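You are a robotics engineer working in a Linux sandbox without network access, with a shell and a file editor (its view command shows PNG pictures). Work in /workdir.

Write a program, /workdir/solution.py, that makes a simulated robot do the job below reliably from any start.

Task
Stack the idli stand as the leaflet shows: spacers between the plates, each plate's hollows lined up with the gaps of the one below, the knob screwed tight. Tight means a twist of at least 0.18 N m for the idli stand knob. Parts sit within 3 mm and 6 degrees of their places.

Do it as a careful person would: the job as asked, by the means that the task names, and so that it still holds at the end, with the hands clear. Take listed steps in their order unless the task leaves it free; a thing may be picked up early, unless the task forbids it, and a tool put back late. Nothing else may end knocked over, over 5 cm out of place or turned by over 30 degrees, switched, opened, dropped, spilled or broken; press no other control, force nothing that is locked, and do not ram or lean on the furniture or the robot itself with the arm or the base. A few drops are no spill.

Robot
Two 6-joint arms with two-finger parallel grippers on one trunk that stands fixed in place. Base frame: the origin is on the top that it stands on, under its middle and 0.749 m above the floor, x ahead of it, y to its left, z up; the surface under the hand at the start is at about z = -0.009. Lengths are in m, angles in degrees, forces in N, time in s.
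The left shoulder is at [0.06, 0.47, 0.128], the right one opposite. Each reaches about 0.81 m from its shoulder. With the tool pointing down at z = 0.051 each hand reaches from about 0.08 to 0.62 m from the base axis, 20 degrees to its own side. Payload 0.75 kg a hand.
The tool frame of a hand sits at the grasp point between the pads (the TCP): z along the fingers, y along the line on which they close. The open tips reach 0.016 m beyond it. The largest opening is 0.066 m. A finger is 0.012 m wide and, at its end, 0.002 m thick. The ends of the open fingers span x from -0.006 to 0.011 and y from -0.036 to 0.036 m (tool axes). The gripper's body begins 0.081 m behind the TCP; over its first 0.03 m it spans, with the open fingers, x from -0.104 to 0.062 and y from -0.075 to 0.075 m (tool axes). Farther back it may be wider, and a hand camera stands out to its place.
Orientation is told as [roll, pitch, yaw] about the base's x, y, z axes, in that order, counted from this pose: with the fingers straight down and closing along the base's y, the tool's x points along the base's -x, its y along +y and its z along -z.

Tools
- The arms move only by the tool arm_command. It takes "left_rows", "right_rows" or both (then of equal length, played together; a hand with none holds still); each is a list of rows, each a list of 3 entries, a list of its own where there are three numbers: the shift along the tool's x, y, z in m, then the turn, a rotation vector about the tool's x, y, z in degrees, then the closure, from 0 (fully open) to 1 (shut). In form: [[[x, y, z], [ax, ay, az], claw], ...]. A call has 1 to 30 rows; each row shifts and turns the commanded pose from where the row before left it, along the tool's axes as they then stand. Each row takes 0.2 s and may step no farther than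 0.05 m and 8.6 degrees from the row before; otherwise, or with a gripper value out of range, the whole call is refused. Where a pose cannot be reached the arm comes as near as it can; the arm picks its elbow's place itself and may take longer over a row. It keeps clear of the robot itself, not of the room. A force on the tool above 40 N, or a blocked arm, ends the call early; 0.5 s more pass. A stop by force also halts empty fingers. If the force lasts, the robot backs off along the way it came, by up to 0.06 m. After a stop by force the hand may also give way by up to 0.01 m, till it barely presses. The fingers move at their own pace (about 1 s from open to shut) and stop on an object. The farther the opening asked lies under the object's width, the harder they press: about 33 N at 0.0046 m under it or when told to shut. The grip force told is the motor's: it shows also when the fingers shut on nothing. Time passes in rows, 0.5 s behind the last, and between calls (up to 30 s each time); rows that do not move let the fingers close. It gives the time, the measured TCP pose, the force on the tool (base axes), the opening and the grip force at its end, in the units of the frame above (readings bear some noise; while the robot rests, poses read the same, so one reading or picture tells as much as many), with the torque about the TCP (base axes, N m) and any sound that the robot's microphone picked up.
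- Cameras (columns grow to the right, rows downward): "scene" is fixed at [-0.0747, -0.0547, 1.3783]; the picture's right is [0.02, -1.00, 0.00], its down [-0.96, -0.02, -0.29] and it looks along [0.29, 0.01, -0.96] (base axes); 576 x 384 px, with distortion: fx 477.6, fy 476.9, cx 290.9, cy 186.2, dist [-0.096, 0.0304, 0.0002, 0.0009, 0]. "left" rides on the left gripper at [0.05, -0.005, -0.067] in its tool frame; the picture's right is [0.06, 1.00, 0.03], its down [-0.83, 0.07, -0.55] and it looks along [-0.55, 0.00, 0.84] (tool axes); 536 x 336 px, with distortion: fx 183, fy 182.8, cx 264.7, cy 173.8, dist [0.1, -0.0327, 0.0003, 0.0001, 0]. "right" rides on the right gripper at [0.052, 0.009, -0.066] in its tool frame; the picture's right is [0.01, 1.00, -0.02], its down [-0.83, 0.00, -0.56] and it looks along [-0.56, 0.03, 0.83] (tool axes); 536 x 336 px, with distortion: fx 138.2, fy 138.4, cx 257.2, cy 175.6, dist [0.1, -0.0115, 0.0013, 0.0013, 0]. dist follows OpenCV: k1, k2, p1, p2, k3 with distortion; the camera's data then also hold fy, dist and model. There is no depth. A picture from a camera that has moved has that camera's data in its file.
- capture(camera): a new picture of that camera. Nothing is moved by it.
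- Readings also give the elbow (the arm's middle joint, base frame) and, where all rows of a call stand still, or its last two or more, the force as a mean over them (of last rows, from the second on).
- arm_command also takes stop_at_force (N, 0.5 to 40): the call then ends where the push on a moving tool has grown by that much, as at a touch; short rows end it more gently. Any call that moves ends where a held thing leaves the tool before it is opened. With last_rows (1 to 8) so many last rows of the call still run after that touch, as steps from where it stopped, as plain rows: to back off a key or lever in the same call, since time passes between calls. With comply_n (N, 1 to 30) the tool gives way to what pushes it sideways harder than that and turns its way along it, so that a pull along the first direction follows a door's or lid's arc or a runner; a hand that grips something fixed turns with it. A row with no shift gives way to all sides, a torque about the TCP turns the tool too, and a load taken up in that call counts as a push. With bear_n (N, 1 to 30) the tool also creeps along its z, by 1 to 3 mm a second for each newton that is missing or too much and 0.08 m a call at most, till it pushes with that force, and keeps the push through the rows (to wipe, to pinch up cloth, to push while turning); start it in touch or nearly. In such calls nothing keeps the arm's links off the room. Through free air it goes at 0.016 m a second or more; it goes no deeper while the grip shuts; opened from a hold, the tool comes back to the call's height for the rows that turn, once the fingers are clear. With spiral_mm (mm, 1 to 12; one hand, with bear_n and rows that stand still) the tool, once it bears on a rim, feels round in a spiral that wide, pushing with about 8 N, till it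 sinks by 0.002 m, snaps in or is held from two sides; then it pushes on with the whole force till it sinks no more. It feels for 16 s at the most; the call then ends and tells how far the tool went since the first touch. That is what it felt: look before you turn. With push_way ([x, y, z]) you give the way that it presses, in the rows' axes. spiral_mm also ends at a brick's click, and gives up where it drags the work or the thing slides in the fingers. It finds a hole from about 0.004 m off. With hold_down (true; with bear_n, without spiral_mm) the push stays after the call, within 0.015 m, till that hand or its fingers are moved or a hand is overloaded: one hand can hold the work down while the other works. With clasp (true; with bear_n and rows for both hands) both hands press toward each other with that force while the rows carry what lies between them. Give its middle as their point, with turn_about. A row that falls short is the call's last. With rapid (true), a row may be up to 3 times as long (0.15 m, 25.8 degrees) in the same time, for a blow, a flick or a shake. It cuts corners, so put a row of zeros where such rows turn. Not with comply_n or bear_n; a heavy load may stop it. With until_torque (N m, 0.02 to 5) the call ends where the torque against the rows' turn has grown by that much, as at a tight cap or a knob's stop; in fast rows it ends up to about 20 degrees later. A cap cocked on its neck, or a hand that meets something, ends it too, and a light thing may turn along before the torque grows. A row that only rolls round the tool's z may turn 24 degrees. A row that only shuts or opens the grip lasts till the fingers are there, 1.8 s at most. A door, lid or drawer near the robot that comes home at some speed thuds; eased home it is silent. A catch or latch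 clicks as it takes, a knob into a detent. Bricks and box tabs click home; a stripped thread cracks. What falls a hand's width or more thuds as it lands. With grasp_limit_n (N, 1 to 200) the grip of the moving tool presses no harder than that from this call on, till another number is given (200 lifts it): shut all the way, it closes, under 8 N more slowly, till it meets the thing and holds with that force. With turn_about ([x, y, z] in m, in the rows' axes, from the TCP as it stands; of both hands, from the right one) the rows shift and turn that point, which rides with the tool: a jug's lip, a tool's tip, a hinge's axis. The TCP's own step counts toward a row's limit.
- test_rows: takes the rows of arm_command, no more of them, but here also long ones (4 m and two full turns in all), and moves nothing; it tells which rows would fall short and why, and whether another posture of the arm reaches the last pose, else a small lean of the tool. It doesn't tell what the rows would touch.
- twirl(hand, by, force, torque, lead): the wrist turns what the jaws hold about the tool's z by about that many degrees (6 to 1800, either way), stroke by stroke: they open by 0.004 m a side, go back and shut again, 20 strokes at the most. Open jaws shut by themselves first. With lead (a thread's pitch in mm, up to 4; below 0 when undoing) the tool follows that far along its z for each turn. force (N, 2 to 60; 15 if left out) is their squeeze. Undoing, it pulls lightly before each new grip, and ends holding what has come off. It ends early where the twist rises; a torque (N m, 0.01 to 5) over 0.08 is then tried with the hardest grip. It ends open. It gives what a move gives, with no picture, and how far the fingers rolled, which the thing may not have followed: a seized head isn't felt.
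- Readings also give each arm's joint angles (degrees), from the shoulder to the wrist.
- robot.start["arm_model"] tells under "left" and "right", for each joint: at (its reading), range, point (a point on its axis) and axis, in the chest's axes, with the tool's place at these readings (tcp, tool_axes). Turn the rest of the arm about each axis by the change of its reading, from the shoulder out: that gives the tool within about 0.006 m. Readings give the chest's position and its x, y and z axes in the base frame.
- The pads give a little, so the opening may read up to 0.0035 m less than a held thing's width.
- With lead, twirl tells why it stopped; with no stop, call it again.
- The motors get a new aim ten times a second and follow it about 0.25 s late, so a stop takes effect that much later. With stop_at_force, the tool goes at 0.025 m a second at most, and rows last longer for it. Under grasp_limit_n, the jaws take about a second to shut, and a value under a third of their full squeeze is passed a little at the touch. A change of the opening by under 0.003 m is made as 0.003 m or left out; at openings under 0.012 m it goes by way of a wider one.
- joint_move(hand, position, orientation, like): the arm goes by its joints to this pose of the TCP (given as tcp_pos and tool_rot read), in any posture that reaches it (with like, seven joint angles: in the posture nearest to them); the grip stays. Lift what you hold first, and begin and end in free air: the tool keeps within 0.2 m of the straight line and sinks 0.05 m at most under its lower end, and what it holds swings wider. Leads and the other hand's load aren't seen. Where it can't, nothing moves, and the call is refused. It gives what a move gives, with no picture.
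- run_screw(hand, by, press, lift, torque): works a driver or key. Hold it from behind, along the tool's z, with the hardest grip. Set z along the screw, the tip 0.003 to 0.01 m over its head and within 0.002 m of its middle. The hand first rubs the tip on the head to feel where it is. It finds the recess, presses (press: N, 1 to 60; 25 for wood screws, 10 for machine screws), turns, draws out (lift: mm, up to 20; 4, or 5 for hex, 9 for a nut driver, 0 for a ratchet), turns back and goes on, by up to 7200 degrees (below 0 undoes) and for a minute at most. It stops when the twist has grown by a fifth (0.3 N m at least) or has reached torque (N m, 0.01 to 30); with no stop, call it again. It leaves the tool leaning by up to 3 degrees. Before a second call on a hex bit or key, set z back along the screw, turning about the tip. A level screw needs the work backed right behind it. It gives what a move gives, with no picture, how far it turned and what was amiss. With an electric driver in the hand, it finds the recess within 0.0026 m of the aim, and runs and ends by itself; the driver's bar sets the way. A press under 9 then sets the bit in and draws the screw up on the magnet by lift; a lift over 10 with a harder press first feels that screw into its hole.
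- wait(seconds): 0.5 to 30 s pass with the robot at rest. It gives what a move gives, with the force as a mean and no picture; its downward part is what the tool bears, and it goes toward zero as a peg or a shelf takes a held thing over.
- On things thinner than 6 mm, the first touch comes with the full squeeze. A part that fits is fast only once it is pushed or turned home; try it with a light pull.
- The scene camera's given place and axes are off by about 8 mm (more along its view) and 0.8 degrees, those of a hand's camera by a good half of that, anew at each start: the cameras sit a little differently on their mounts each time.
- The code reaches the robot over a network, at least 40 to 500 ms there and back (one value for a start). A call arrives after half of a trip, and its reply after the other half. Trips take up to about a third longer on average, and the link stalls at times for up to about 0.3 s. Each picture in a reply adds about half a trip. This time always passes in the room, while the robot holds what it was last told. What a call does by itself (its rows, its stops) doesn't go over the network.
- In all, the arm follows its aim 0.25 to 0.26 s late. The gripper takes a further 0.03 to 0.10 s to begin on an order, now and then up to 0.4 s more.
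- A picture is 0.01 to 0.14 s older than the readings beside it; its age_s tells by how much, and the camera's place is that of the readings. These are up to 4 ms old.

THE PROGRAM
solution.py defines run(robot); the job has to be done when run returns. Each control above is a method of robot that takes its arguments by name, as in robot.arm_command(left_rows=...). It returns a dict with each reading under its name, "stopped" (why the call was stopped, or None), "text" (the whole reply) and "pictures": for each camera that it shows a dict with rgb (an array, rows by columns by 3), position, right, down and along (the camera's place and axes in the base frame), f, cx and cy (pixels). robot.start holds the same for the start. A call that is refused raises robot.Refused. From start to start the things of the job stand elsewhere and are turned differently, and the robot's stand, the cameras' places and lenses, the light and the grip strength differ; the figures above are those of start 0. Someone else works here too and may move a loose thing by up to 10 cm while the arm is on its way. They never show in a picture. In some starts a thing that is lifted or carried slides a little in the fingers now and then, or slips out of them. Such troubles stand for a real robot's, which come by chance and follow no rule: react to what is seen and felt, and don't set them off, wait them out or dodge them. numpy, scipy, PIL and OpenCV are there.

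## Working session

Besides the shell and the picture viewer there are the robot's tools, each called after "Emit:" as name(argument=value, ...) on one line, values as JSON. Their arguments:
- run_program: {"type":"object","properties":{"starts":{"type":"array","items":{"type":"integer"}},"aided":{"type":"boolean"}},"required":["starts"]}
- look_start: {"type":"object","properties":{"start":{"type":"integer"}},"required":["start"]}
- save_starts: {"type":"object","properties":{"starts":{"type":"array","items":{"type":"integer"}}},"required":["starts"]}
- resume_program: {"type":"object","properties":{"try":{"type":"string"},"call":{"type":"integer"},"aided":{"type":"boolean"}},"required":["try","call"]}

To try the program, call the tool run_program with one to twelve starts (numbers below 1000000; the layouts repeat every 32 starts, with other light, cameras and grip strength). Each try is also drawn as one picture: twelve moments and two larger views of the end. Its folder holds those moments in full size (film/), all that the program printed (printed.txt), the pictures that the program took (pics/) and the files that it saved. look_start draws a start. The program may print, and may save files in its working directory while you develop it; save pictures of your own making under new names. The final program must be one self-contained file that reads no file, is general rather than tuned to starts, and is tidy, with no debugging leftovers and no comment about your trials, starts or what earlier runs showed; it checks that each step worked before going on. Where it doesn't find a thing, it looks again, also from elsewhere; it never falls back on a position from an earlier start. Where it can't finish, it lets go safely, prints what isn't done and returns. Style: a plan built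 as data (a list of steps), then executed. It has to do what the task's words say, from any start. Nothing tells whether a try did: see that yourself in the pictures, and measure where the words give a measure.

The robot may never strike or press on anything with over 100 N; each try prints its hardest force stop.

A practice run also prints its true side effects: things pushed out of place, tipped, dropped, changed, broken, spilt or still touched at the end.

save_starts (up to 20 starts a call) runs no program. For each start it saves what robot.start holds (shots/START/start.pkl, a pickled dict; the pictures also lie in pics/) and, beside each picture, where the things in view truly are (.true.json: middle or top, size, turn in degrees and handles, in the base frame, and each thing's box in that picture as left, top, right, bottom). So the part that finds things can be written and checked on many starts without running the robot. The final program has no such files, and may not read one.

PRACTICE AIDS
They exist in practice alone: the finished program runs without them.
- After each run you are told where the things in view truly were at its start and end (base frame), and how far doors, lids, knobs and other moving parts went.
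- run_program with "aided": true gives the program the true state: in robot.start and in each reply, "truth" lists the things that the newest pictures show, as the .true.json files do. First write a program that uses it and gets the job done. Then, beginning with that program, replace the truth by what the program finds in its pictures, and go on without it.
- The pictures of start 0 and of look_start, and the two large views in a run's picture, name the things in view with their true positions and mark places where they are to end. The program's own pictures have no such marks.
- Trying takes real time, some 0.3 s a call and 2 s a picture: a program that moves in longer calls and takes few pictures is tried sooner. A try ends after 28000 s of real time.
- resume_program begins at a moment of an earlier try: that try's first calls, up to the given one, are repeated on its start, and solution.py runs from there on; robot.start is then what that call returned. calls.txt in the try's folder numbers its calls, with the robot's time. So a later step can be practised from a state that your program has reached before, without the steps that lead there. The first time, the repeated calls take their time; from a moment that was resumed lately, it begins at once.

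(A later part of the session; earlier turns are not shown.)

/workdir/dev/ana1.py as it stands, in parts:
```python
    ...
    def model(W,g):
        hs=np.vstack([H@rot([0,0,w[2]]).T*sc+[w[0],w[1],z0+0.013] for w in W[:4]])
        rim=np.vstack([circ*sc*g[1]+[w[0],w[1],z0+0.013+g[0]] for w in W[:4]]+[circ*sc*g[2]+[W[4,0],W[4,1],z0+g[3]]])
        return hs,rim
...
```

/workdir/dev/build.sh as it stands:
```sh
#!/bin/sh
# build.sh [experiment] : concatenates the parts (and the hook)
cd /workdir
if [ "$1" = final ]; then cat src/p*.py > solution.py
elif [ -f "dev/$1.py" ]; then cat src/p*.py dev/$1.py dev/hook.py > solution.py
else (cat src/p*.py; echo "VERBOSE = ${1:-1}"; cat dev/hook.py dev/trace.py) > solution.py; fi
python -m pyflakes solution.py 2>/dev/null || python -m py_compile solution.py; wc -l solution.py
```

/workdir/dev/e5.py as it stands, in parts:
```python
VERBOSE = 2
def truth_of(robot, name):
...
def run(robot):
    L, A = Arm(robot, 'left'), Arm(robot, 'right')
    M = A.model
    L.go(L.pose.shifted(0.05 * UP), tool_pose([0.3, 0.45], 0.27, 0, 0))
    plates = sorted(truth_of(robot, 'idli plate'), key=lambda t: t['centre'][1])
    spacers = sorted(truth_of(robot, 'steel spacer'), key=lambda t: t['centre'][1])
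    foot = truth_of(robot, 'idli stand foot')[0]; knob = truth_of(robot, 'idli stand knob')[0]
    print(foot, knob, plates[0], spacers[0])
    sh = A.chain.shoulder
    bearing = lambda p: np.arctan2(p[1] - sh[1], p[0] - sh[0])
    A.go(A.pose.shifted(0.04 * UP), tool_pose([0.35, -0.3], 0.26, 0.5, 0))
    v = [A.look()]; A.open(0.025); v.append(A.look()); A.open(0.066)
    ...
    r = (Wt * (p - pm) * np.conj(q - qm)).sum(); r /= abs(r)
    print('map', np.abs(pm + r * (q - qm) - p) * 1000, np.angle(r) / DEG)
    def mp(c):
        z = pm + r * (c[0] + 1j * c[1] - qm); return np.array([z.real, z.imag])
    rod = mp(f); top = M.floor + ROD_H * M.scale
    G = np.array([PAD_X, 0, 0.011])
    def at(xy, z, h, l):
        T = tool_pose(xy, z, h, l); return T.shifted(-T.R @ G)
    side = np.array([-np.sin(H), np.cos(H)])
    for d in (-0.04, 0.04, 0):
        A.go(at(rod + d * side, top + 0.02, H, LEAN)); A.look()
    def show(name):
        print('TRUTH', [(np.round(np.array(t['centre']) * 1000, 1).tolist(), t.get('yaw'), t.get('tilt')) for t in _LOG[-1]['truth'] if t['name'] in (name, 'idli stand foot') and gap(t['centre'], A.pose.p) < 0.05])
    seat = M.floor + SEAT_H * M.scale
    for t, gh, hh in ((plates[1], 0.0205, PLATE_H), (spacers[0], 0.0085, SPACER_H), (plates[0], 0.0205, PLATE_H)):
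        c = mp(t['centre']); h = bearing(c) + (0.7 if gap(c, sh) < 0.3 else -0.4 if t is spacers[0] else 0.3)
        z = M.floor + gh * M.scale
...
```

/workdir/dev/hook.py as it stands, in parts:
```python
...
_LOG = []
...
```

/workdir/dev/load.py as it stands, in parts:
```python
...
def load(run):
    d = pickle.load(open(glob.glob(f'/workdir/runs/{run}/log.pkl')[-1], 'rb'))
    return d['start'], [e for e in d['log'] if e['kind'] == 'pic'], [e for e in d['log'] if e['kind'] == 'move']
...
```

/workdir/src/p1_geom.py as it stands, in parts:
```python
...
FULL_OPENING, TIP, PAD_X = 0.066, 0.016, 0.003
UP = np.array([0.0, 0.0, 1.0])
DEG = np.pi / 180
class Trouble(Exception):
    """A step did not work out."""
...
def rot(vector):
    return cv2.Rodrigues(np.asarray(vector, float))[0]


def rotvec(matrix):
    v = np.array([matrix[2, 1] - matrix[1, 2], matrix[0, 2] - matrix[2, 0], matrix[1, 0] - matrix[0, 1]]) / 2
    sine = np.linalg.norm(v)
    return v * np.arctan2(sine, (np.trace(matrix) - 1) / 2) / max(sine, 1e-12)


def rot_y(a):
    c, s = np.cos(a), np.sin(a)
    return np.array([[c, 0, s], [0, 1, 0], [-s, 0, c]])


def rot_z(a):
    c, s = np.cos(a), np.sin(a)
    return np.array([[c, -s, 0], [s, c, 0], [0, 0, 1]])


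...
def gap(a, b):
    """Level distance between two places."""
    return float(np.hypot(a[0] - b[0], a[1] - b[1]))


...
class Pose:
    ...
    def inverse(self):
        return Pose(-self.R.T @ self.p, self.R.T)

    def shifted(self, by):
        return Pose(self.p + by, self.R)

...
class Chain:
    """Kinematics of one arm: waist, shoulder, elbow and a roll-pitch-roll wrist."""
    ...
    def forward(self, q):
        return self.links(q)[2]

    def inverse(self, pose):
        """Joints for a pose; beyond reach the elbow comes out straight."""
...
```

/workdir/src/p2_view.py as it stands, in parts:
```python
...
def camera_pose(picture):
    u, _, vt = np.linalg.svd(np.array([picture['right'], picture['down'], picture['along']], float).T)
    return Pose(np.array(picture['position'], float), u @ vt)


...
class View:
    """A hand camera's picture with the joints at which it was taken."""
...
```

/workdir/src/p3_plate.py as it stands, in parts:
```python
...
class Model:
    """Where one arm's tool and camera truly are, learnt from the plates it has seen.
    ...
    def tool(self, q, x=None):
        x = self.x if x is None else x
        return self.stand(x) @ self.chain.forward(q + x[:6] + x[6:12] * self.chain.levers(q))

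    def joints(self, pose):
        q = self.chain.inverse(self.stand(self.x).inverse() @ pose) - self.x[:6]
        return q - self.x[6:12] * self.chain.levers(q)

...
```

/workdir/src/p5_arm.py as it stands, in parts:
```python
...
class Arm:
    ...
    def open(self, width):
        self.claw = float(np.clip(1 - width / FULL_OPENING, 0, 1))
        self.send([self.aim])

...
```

```bash
cd /workdir
cat > /tmp/t5.py <<'EOF'
import json,numpy as np,pickle
for i in range(32):
    T={}
    for c in ('scene','left','right'):
        d=json.load(open(f'/workdir/shots/{i}/pics/000_{c}.true.json'))
        d=d if isinstance(d,list) else d.get('things',d)
        for t in d: T[(t['name'],tuple(t['centre']))]=t
    f=[k[1] for k in T if 'foot' in k[0]]
    P=sorted([k[1] for k in T if 'plate' in k[0]],key=lambda c:c[1])
    st=pickle.load(open(f'/workdir/shots/{i}/start.pkl','rb'))
    print(i,f,'R',[round(float(np.hypot(p[0]-.06,p[1]+.47)),2) for p in P],'Lfoot',[round(float(np.hypot(p[0]-.06,p[1]-.47)),2) for p in f],st['left_tcp_pos'],st['right_tcp_pos'],sorted(set(k[0] for k in T if not any(w in k[0] for w in ('idli','spacer','board')))))
EOF
python /tmp/t5.py
```

```text
0 [(0.321, -0.04, 0.092)] R [0.28, 0.46, 0.68, 0.77] Lfoot [0.57] [0.3455, 0.067, 0.2151] [0.3674, -0.1972, 0.2167] ['steel liner']
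1 [(0.328, -0.054, 0.098)] R [0.24, 0.45, 0.67, 0.77] Lfoot [0.59] [0.3468, 0.0621, 0.2219] [0.3405, -0.2414, 0.2237] ['steel liner']
2 [(0.285, -0.016, 0.098)] R [0.29, 0.47, 0.7, 0.77] Lfoot [0.54] [0.3394, 0.0944, 0.2208] [0.2677, -0.1057, 0.2719] []
3 [(0.323, -0.023, 0.1)] R [0.29, 0.49, 0.69, 0.77] Lfoot [0.56] [0.3246, 0.1394, 0.2261] [0.3105, -0.1666, 0.2262] []
4 [(0.262, -0.032, 0.091)] R [0.25, 0.43, 0.68, 0.75] Lfoot [0.54] [0.323, 0.143, 0.2185] [0.3231, -0.1388, 0.2183] ['steel liner']
5 [(0.288, -0.092, 0.091)] R [0.25, 0.43, 0.62, 0.71] Lfoot [0.61] [0.3495, 0.0435, 0.2155] [0.3702, -0.3076, 0.2181] ['steel liner']
6 [(0.309, -0.117, 0.094)] R [0.21, 0.4, 0.61, 0.7] Lfoot [0.64] [0.2872, 0.0028, 0.22] [0.2839, -0.211, 0.2988] []
7 [(0.32, -0.061, 0.104)] R [0.23, 0.43, 0.67, 0.78] Lfoot [0.59] [0.34, 0.0922, 0.225] [0.2756, -0.2226, 0.2991] []
8 [(0.28, -0.171, 0.095)] R [0.19, 0.36, 0.55, 0.64] Lfoot [0.68] [0.3962, 0.4685, 0.2942] [0.3314, -0.4324, 0.3013] ['steel liner']
9 [(0.304, -0.093, 0.096)] R [0.21, 0.42, 0.65, 0.72] Lfoot [0.61] [0.3426, 0.0787, 0.2175] [0.3172, -0.2733, 0.2929] ['steel liner']
10 [(0.294, -0.109, 0.101)] R [0.22, 0.42, 0.61, 0.7] Lfoot [0.62] [0.2873, 0.0009, 0.2241] [0.2701, -0.23, 0.3327] []
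11 [(0.287, -0.159, 0.098)] R [0.26, 0.38, 0.58, 0.64] Lfoot [0.67] [0.3937, 0.4682, 0.2016] [0.3194, -0.4366, 0.3095] ['green checked napkin', 'steel liner']
12 [(0.315, -0.06, 0.103)] R [0.23, 0.42, 0.66, 0.76] Lfoot [0.59] [0.2832, 0.052, 0.2597] [0.3933, -0.2598, 0.2262] ['steel liner']
13 [(0.333, -0.025, 0.091)] R [0.29, 0.48, 0.68, 0.79] Lfoot [0.57] [0.3287, 0.1273, 0.218] [0.3049, -0.1781, 0.2508] []
14 [(0.313, -0.131, 0.091)] R [0.25, 0.41, 0.61, 0.67] Lfoot [0.65] [0.2872, 0.0122, 0.2145] [0.3195, -0.2711, 0.2938] []
15 [(0.265, -0.026, 0.091)] R [0.24, 0.44, 0.69, 0.74] Lfoot [0.54] [0.3365, 0.1057, 0.2164] [0.3574, -0.2137, 0.2169] ['steel liner']
16 [(0.326, -0.084, 0.095)] R [0.27, 0.43, 0.65, 0.74] Lfoot [0.61] [0.3485, 0.0493, 0.2195] [0.3131, -0.2777, 0.2592] ['steel liner']
17 [(0.245, -0.024, 0.094)] R [0.24, 0.43, 0.68, 0.77] Lfoot [0.53] [0.3345, 0.1106, 0.2175] [0.3081, -0.1715, 0.2422] ['steel liner']
18 [(0.274, -0.186, 0.09)] R [0.2, 0.35, 0.55, 0.63] Lfoot [0.69] [0.3939, 0.4704, 0.2016] [0.3173, -0.442, 0.3323] ['steel liner']
19 [(0.29, -0.172, 0.093)] R [0.2, 0.36, 0.55, 0.65] Lfoot [0.68] [0.3956, 0.4685, 0.2759] [0.3035, -0.4389, 0.2838] ['green checked napkin', 'steel liner']
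20 [(0.237, -0.025, 0.092)] R [0.25, 0.42, 0.66, 0.74] Lfoot [0.53] [0.3417, 0.0879, 0.2168] [0.323, -0.1404, 0.2421] ['steel liner']
21 [(0.32, -0.023, 0.101)] R [0.29, 0.46, 0.69, 0.79] Lfoot [0.56] [0.341, 0.0878, 0.2236] [0.314, -0.1602, 0.2243] []
22 [(0.29, -0.15, 0.094)] R [0.22, 0.39, 0.6, 0.65] Lfoot [0.66] [0.2872, 0.0105, 0.2164] [0.296, -0.2961, 0.3416] []
23 [(0.33, -0.085, 0.097)] R [0.22, 0.42, 0.64, 0.75] Lfoot [0.62] [0.346, 0.0657, 0.2211] [0.317, -0.2737, 0.3003] []
24 [(0.303, -0.055, 0.094)] R [0.24, 0.43, 0.64, 0.76] Lfoot [0.58] [0.344, 0.0754, 0.2209] [0.3932, -0.2714, 0.223] ['steel liner']
25 [(0.325, -0.086, 0.1)] R [0.21, 0.41, 0.64, 0.76] Lfoot [0.62] [0.3427, 0.0799, 0.2226] [0.3822, -0.256, 0.2247] ['steel liner']
26 [(0.317, -0.091, 0.1)] R [0.24, 0.4, 0.63, 0.73] Lfoot [0.62] [0.2866, 0.028, 0.2648] [0.286, -0.2083, 0.3182] []
27 [(0.294, -0.108, 0.096)] R [0.24, 0.41, 0.61, 0.7] Lfoot [0.62] [0.2878, -0.0017, 0.224] [0.3016, -0.29, 0.3183] []
28 [(0.3, -0.158, 0.097)] R [0.26, 0.39, 0.58, 0.65] Lfoot [0.67] [0.2867, 0.01, 0.2182] [0.3588, -0.3636, 0.2818] ['steel liner']
29 [(0.313, -0.189, 0.095)] R [0.23, 0.38, 0.55, 0.64] Lfoot [0.71] [0.3935, 0.4704, 0.2016] [0.2789, -0.3901, 0.3496] []
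30 [(0.308, -0.051, 0.098)] R [0.27, 0.47, 0.65, 0.75] Lfoot [0.58] [0.3438, 0.0773, 0.2237] [0.3565, -0.217, 0.226] ['steel liner']
31 [(0.249, -0.023, 0.098)] R [0.24, 0.42, 0.69, 0.76] Lfoot [0.53] [0.3366, 0.1019, 0.2205] [0.312, -0.1638, 0.2223] ['steel liner']
```

```bash
cd /workdir && cat > src/p5_arm.py <<'EOF'
# ---------------------------------------------------------------- arms

def read_pose(reply, side):
    roll, pitch, yaw = np.array(reply[side + '_tool_rot']) * DEG
    return Pose(np.array(reply[side + '_tcp_pos'], float), rot_z(yaw) @ rot_y(pitch) @ rot([roll, 0, 0]) @ rot_y(np.pi))


class Arm:
    """Moves one arm, with all poses given as they truly are."""

    def __init__(self, robot, side):
        start = robot.start
        self.robot, self.side = robot, side
        self.chain = Chain(start['arm_model'][side], np.array(start['chest position']))
        self.aim = read_pose(start, side)
        self.model = Model(self.chain, self.aim.inverse() @ camera_pose(start['pictures'][side]))
        self.claw = 0.0
        self.note(start)

    pose = property(lambda self: self.model.tool(self.q))
    wish = property(lambda self: self.model.tool(self.chain.inverse(self.aim)))

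    def note(self, reply):
        self.reply = reply
        self.q = self.chain.inverse(read_pose(reply, self.side))
        self.opening = reply[self.side + '_opening']

    def look(self):
        return View(self.robot.capture(camera=self.side)['pictures'][self.side], self.model, self.opening)

    def send(self, aims, **options):
        for first in range(0, len(aims), 30):
            rows = []
            for aim in aims[first:first + 30]:
                step, self.aim = self.aim.inverse() @ aim, aim
                rows.append([step.p.tolist(), (rotvec(step.R) / DEG).tolist(), self.claw])
            self.note(self.robot.arm_command(**{self.side + '_rows': rows}, **options))
            if self.reply['stopped']:
                self.aim = read_pose(self.reply, self.side)
                raise Trouble('the %s arm stopped: %s' % (self.side, self.reply['stopped']))

    def open(self, width):
        self.claw = float(np.clip(1 - width / FULL_OPENING, 0, 1))
        self.send([self.aim])

    def line(self, a, b, step):
        """Poses from a to b on which the wrist moves straight and the hand turns evenly."""
        back = np.array([0, 0, -self.chain.hand])
        turn = rotvec(a.R.T @ b.R)
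        n = int(max(np.linalg.norm(b.p - a.p) / step, np.linalg.norm(turn) / (5 * DEG))) + 1
        frames = [Pose(a(back) + s * (b(back) - a(back)), a.R @ rot(s * turn)) for s in np.arange(1, n + 1) / n]
        return [Pose(frame(-back), frame.R) for frame in frames]

    def go(self, *poses, step=0.025):
        path = [self.wish]
        for pose in poses:
            path += self.line(path[-1], pose, step)
        self.send([self.chain.forward(self.model.joints(pose)) for pose in path[1:]])

    def feed(self, stations, point, tolerance, tries=8):
        """Go from station to station, each time aiming off by what the soft joints have fallen short so far.

        Gives what `point` of the tool still misses of the last station."""
        lead = self.wish(point) - self.pose(point)
        for k, station in enumerate(stations + stations[-1:] * tries):
            self.go(station.shifted(lead), step=0.006)
            miss = station(point) - self.pose(point)
            lead = lead + miss
            if np.abs(lead).max() > 0.014 or k + 1 >= len(stations) and np.linalg.norm(miss / tolerance) < 1:
                break
        return stations[-1](point) - self.pose(point)


EOF
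python - <<'EOF'
s=open('dev/e5.py').read()
s=s[:s.index("    side = np.array([-np.sin(H)")].replace("L.go(L.pose.shifted(0.05 * UP), ","L.go(").replace("VERBOSE = 2","VERBOSE = 1")
s+='''
    def tr(name):
        return [(np.round(np.array(t['centre']) * 1000, 1).tolist(), t.get('yaw'), t.get('tilt')) for t in [e for e in _LOG if e['kind'] == 'pic'][-1]['truth'] if t['name'] in name + ' idli stand foot' and gap(t['centre'], A.pose.p) < 0.05]
    def show(name): A.look(); print('TRUTH', tr(name))
    def fresh_rod():
        for e in _LOG[::-1]:
            for t in (e.get('truth') or []):
                if t['name'] == 'idli stand foot': return mp(t['centre'])
    seat = M.floor + 0.0292 * M.scale
    seq = [plates[1], spacers[0], plates[0], spacers[1], plates[2], spacers[2], plates[3]]
    for n, t in enumerate(seq):
        gh, hh = (0.0225, 0.024) if n % 2 == 0 else (0.010, 0.013)
        c = mp(t['centre']); h = bearing(c) + [0.3, -0.5, 0.8, 0.45, -0.2, 0.2, 0.1][n]
        z = M.floor + gh * M.scale
        A.claw = 0.4
        A.go(at(c, 0.23, h, LEAN), at(c, z + 0.06, h, LEAN)); A.look()
        A.feed([at(c, z + d, h, LEAN) for d in (0.035, 0.025)], G, 0.003); A.look()
        print('pick miss', A.feed([at(c, z + d, h, LEAN) for d in (0.012, 0.004, 0)], G, 0.001) * 1000); A.look()
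        A.open(0); show(t['name'])
        A.go(at(c, z + 0.04, h, LEAN), step=0.01)
        A.go(at(c, 0.24, h, LEAN), at(rod, 0.24, H, LEAN)); A.look()
        z0 = top + gh
        for off in ([(3, 0), (-3, 0), (0, 3), (4, 0), (-4, 0), (0, -4), (5, 0), (0, 5), (-6.5, 0)] if n in (2, 3) else []) + [(0, 0)]:
            rod = fresh_rod(); r2 = rod + (rot_z(H) @ np.r_[off, 0])[:2] / 1000
            A.go(at(r2, z0 + 0.02, H, LEAN), step=0.008); t0 = A.reply['t']
            m = A.feed([at(r2, z0 + d, H, LEAN) for d in (0.015, 0.011, 0.008, 0.006, 0.004)], G, np.array([0.0007, 0.0007, 0.003])); t1 = A.reply['t']; show(t['name'])
            m2 = A.feed([at(r2, z0 + d, H, LEAN) for d in (0.001, -0.002, -0.006, -0.012)], G, np.array([0.01, 0.01, 0.003]), 2)
            print('OFF', off, 'settle', m * 1000, t1 - t0, 'insert', m2 * 1000, A.reply['right_wrist_force']); show(t['name'])
            if off != (0, 0): A.go(at(rod, z0 + 0.035, H, LEAN), step=0.008); show(t['name'])
        m = A.feed([at(rod, z, H, LEAN) for z in np.linspace(z0 - 0.02, seat + gh + 0.001, 7 - n // 2 * 2)], G, np.array([0.003, 0.003, 0.001]), 3)
        print('down', m * 1000, A.reply['right_wrist_force']); show(t['name'])
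        A.open(0.04); show(t['name'])
        A.go(at(rod, top + 0.025, H, LEAN), step=0.015); A.look()
        side = np.array([-np.sin(H), np.cos(H)])
        for d in (-0.04, 0.04): A.go(at(rod + d * side, top + 0.025, H, LEAN)); A.look()
        A.go(at(rod, 0.23, H, LEAN))
        seat += hh * M.scale
    global VERBOSE; VERBOSE = 2
    c = mp(knob['centre']); h = bearing(c); G = np.array([0, 0, 0.008]); gh = 0.02 * M.scale; z = M.floor + gh
    A.claw = 0.15
    A.go(at(c, 0.23, h, 0), at(c, z + 0.06, h, 0)); A.look()
    A.feed([at(c, z + d, h, 0) for d in (0.035, 0.025)], G, 0.003); A.look()
    print('pick miss', A.feed([at(c, z + d, h, 0) for d in (0.012, 0.004, 0)], G, 0.001) * 1000); A.look()
    N = 'idli plate idli stand knob'
    A.open(0); show(N)
    rod = fresh_rod(); z0 = top + gh
    A.go(at(c, 0.24, h, 0), at(rod, 0.24, H, 0)); show(N)
    m = A.feed([at(rod, z0 + d, H, 0) for d in (0.02, 0.015, 0.011, 0.008, 0.006, 0.004)], G, np.array([0.0007, 0.0007, 0.003])); show(N)
    m = A.feed([at(rod, z0 + d, H, 0) for d in (0.001, -0.002, -0.004, -0.006, -0.008)], G, np.array([0.01, 0.01, 0.003]), 0); show(N)
    print('z0', z0, m)
    for by in (360, 1800, 1800):
        r = robot.twirl(hand='right', by=by, force=15, torque=0.25, lead=1.5); A.note(r); print(r['text']); show(N)
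        if 'twist' in r['text']: break
'''
open('dev/e7.py','w').write(s)
EOF
dev/build.sh e7
```

```text
715 solution.py
```

Emit:
run_program(starts=[18,8], aided=true)

```text
start 18: the program ran to its end; ended at 201 s after 193 calls; force stops 0; side effects: id plate3 is still touched; picture: runs/010_start18/film.png
truly, at the start (base frame, m): idli plate middle [0.249, 0.13, 0.014], turned 116.0 degrees; steel spacer middle [0.208, -0.023, 0.009], turned 12.0 degrees; idli plate middle [0.388, -0.339, 0.014], turned -55.0 degrees; steel spacer middle [0.207, -0.091, 0.009], turned 141.0 degrees; idli plate middle [0.369, -0.016, 0.014], turned -79.0 degrees; steel spacer middle [0.184, -0.307, 0.009], turned -38.0 degrees; idli plate middle [0.254, -0.494, 0.014], turned 4.0 degrees; idli stand knob middle [0.191, -0.353, 0.015], turned 55.0 degrees; idli stand foot middle [0.274, -0.186, 0.09], turned -88.0 degrees; blue work board middle [0.312, -0.184, 0.0], turned -88.0 degrees; steel liner middle [0.603, -0.52, 0.024], turned -88.0 degrees
truly, at the end (base frame, m): idli plate middle [0.249, 0.13, 0.014], turned 116.0 degrees; steel spacer middle [0.208, -0.023, 0.009], turned 12.0 degrees; idli plate middle [0.275, -0.187, 0.043], turned -46.0 degrees; steel spacer middle [0.207, -0.091, 0.009], turned 141.0 degrees; idli plate middle [0.369, -0.016, 0.014], turned -79.0 degrees; idli plate middle [0.278, -0.192, 0.183], turned 12.0 degrees; blue work board middle [0.312, -0.184, 0.0], turned -88.0 degrees; idli stand leaflet middle [0.586, -0.176, 0.122], turned -88.0 degrees
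0, 193.0], 10.0, 6), ([276.0, -187.0, 90.0], -88.0, 0)]
OFF (-3, 0) settle [-0.0361  0.2739 -0.3597] 5.200000000000017 insert [ -2.5542  -1.7764 -13.1372] [0.3, -1.3, 12.3]
   [pic 41]
TRUTH [([276.0, -187.0, 43.0], -46.0, 0), ([277.0, -190.0, 190.0], 10.0, 4), ([276.0, -186.0, 90.0], -88.0, 0)]
   [pic 42]
TRUTH [([276.0, -187.0, 43.0], -46.0, 0), ([277.0, -189.0, 227.0], 9.0, 2), ([276.0, -187.0, 90.0], -88.0, 0)]
   [pic 43]
TRUTH [([276.0, -187.0, 43.0], -46.0, 0), ([275.0, -187.0, 188.0], 7.0, 2), ([276.0, -187.0, 90.0], -88.0, 0)]
OFF (0, 3) settle [ 0.1485  0.4793 -0.3597] 4.5 insert [-0.3176 -0.1226 -0.6376] [2.4, -0.8, 2.9]
   [pic 44]
TRUTH [([275.0, -187.0, 43.0], -46.0, 0), ([275.0, -187.0, 172.0], 7.0, 4), ([276.0, -187.0, 90.0], -88.0, 0)]
   [pic 45]
TRUTH [([275.0, -187.0, 43.0], -46.0, 0), ([276.0, -185.0, 218.0], 8.0, 3), ([276.0, -187.0, 90.0], -88.0, 0)]
   [pic 46]
TRUTH [([275.0, -187.0, 43.0], -46.0, 0), ([281.0, -185.0, 190.0], 7.0, 1), ([275.0, -187.0, 90.0], -88.0, 0)]
OFF (4, 0) settle [-1.9235 -0.2811 -2.6425] 6.400000000000006 insert [ -1.6061   0.0585 -18.8156] [5.7, 1.0, 11.9]
   [pic 47]
TRUTH [([275.0, -187.0, 43.0], -46.0, 0), ([281.0, -185.0, 190.0], 7.0, 1), ([275.0, -187.0, 90.0], -88.0, 0)]
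   [pic 48]
TRUTH [([275.0, -187.0, 43.0], -46.0, 0), ([276.0, -187.0, 221.0], 8.0, 3), ([275.0, -187.0, 90.0], -88.0, 0)]
      r t 201.0 [ 271.  -189.6  218.1] trail [-0.7   0.02  2.08  1.31 -1.48 -0.95] F [0.2, 0.9, 1.7] op 0.0 26.1 stopped in row 1 (right hand): the held thing left the tool; the commanded pose is now the measured one 
Traceback (most recent call last):
  File "solution.py", line 711, in run
    _run(robot)
    ~~~~^^^^^^^
  File "solution.py", line 660, in run
    m = A.feed([at(r2, z0 + d, H, LEAN) for d in (0.015, 0.011, 0.008, 0.006, 0.004)], G, np.array([0.0007, 0.0007, 0.003])); t1 = A.reply['t']; show(t['name'])
  File "solution.py", line 587, in feed
    self.go(station.shifted(lead), step=0.006)
    ~~~~~~~^^^^^^^^^^^^^^^^^^^^^^^^^^^^^^^^^^^
  File "solution.py", line 579, in go
    self.send([self.chain.forward(self.model.joints(pose)) for pose in path[1:]])
    ~~~~~~~~~^^^^^^^^^^^^^^^^^^^^^^^^^^^^^^^^^^^^^^^^^^^^^^^^^^^^^^^^^^^^^^^^^^^^
  File "solution.py", line 561, in send
    raise Trouble('the %s arm stopped: %s' % (self.side, self.reply['stopped']))
<run_path>.Trouble: the right arm stopped: stopped in row 1 (right hand): the held thing left the tool; the commanded pose is now the measured one

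start 8: the program ran to its end; ended at 586 s after 666 calls; force stops 0; side effects: none; picture: runs/010_start8/film.png
truly, at the start (base frame, m): idli plate middle [0.266, 0.134, 0.017], turned 47.0 degrees; steel spacer middle [0.227, 0.013, 0.012], turned 0.0 degrees; idli plate middle [0.391, -0.333, 0.017], turned -101.0 degrees; steel spacer middle [0.214, -0.047, 0.012], turned 88.0 degrees; idli plate middle [0.382, -0.029, 0.017], turned 77.0 degrees; steel spacer middle [0.221, -0.283, 0.012], turned 171.0 degrees; idli plate middle [0.254, -0.481, 0.017], turned -44.0 degrees; idli stand knob middle [0.224, -0.326, 0.018], turned 67.0 degrees; idli stand foot middle [0.28, -0.171, 0.095], turned -89.0 degrees; blue work board middle [0.319, -0.17, 0.003], turned -89.0 degrees; steel liner middle [0.602, -0.512, 0.027], turned -89.0 degrees; idli stand leaflet middle [0.593, -0.167, 0.122], turned -89.0 degrees
truly, at the end (base frame, m): idli plate middle [0.282, -0.17, 0.145], turned 21.0 degrees; idli plate middle [0.281, -0.171, 0.046], turned -87.0 degrees; steel spacer middle [0.216, -0.037, 0.012], turned 104.0 degrees; idli plate middle [0.281, -0.171, 0.108], turned 91.0 degrees; idli plate middle [0.281, -0.171, 0.084], turned -15.0 degrees; idli stand knob middle [0.248, -0.105, 0.021], turned 14.0 degrees; idli stand foot middle [0.281, -0.171, 0.095], turned -93.0 degrees; blue work board middle [0.319, -0.17, 0.003], turned -89.0 degrees; idli stand leaflet middle [0.593, -0.167, 0.122], turned -89.0 degrees
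281.0, -171.0, 46.0], -87.0, 0), ([281.0, -171.0, 108.0], 91.0, 0), ([281.0, -171.0, 84.0], -15.0, 0), ([281.0, -171.0, 95.0], -93.0, 0)]
      r t 583.7 [ 278.1 -179.4  201. ] trail [-1.09  0.35 -0.4   0.73 -0.09  9.16] F [2.0, 1.5, 2.3] op 0.0 25.6 the jaws are shut, and hold nothing 
t: 583.7
left_tcp_pos: [0.301, 0.4519, 0.2707]
left_tool_rot: [0.1, 0.1, -0.2]
left_wrist_force: [3.3, 0.2, 1.4]
left_mean force: [3.22, 0.13, 1.72]
left_ft_torque: [0.01, 0.02, -0.05]
left_opening: 0.0661
left_gripper_force: 0.2
left_joint angles: [4.3, -21.6, 0.0, 103.6, -0.1, 98.1, 4.1]
left_elbow: [0.0051, 0.4741, 0.4289]
right_tcp_pos: [0.2723, -0.1665, 0.2035]
right_tool_rot: [2.8, -2.4, 66.4]
right_wrist_force: [2.0, 1.5, 2.3]
right_mean force: [1.42, 1.48, 2.19]
right_ft_torque: [0.03, 0.07, 0.02]
right_opening: 0.0
right_gripper_force: 25.6
right_joint angles: [53.3, 1.2, 0.0, 93.4, 3.2, 83.8, -13.5]
right_elbow: [0.0991, -0.417, 0.427]
chest position: [0.0001, -0.0001, 0.128]
chest axes: [[1.0, 0.0, 0.0], [0.0, 1.0, 0.0], [0.0, 0.0, 1.0]]
fingers rolled: 0.0
strokes: 0
stopped: the jaws are shut, and hold nothing
   [pic 154]
TRUTH [([282.0, -170.0, 145.0], 21.0, 0), ([281.0, -171.0, 46.0], -87.0, 0), ([281.0, -171.0, 108.0], 91.0, 0), ([281.0, -171.0, 84.0], -15.0, 0), ([281.0, -171.0, 95.0], -93.0, 0)]
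      r t 585.9 [ 278.1 -179.4  201. ] trail [-1.09  0.35 -0.4   0.73 -0.09  9.16] F [1.2, 2.0, 2.2] op 0.0 25.1 the jaws are shut, and hold nothing 
t: 585.9
left_tcp_pos: [0.301, 0.4519, 0.2707]
left_tool_rot: [0.1, 0.1, -0.2]
left_wrist_force: [2.3, -0.5, 1.8]
left_mean force: [2.99, 0.22, 1.75]
left_ft_torque: [-0.05, 0.06, -0.05]
left_opening: 0.0661
left_gripper_force: 0.1
left_joint angles: [4.3, -21.6, 0.0, 103.6, -0.1, 98.1, 4.1]
left_elbow: [0.0051, 0.4741, 0.4289]
right_tcp_pos: [0.2723, -0.1665, 0.2035]
right_tool_rot: [2.8, -2.4, 66.4]
right_wrist_force: [1.2, 2.0, 2.2]
right_mean force: [1.44, 1.57, 2.53]
right_ft_torque: [0.02, 0.05, 0.01]
right_opening: 0.0
right_gripper_force: 25.1
right_joint angles: [53.3, 1.2, 0.0, 93.4, 3.2, 83.8, -13.5]
right_elbow: [0.0991, -0.417, 0.427]
chest position: [0.0001, -0.0001, 0.128]
chest axes: [[1.0, 0.0, 0.0], [0.0, 1.0, 0.0], [0.0, 0.0, 1.0]]
fingers rolled: 0.0
strokes: 0
stopped: the jaws are shut, and hold nothing
   [pic 155]
TRUTH [([282.0, -170.0, 145.0], 21.0, 0), ([281.0, -171.0, 46.0], -87.0, 0), ([281.0, -171.0, 108.0], 91.0, 0), ([281.0, -171.0, 84.0], -15.0, 0), ([281.0, -171.0, 95.0], -93.0, 0)]
```

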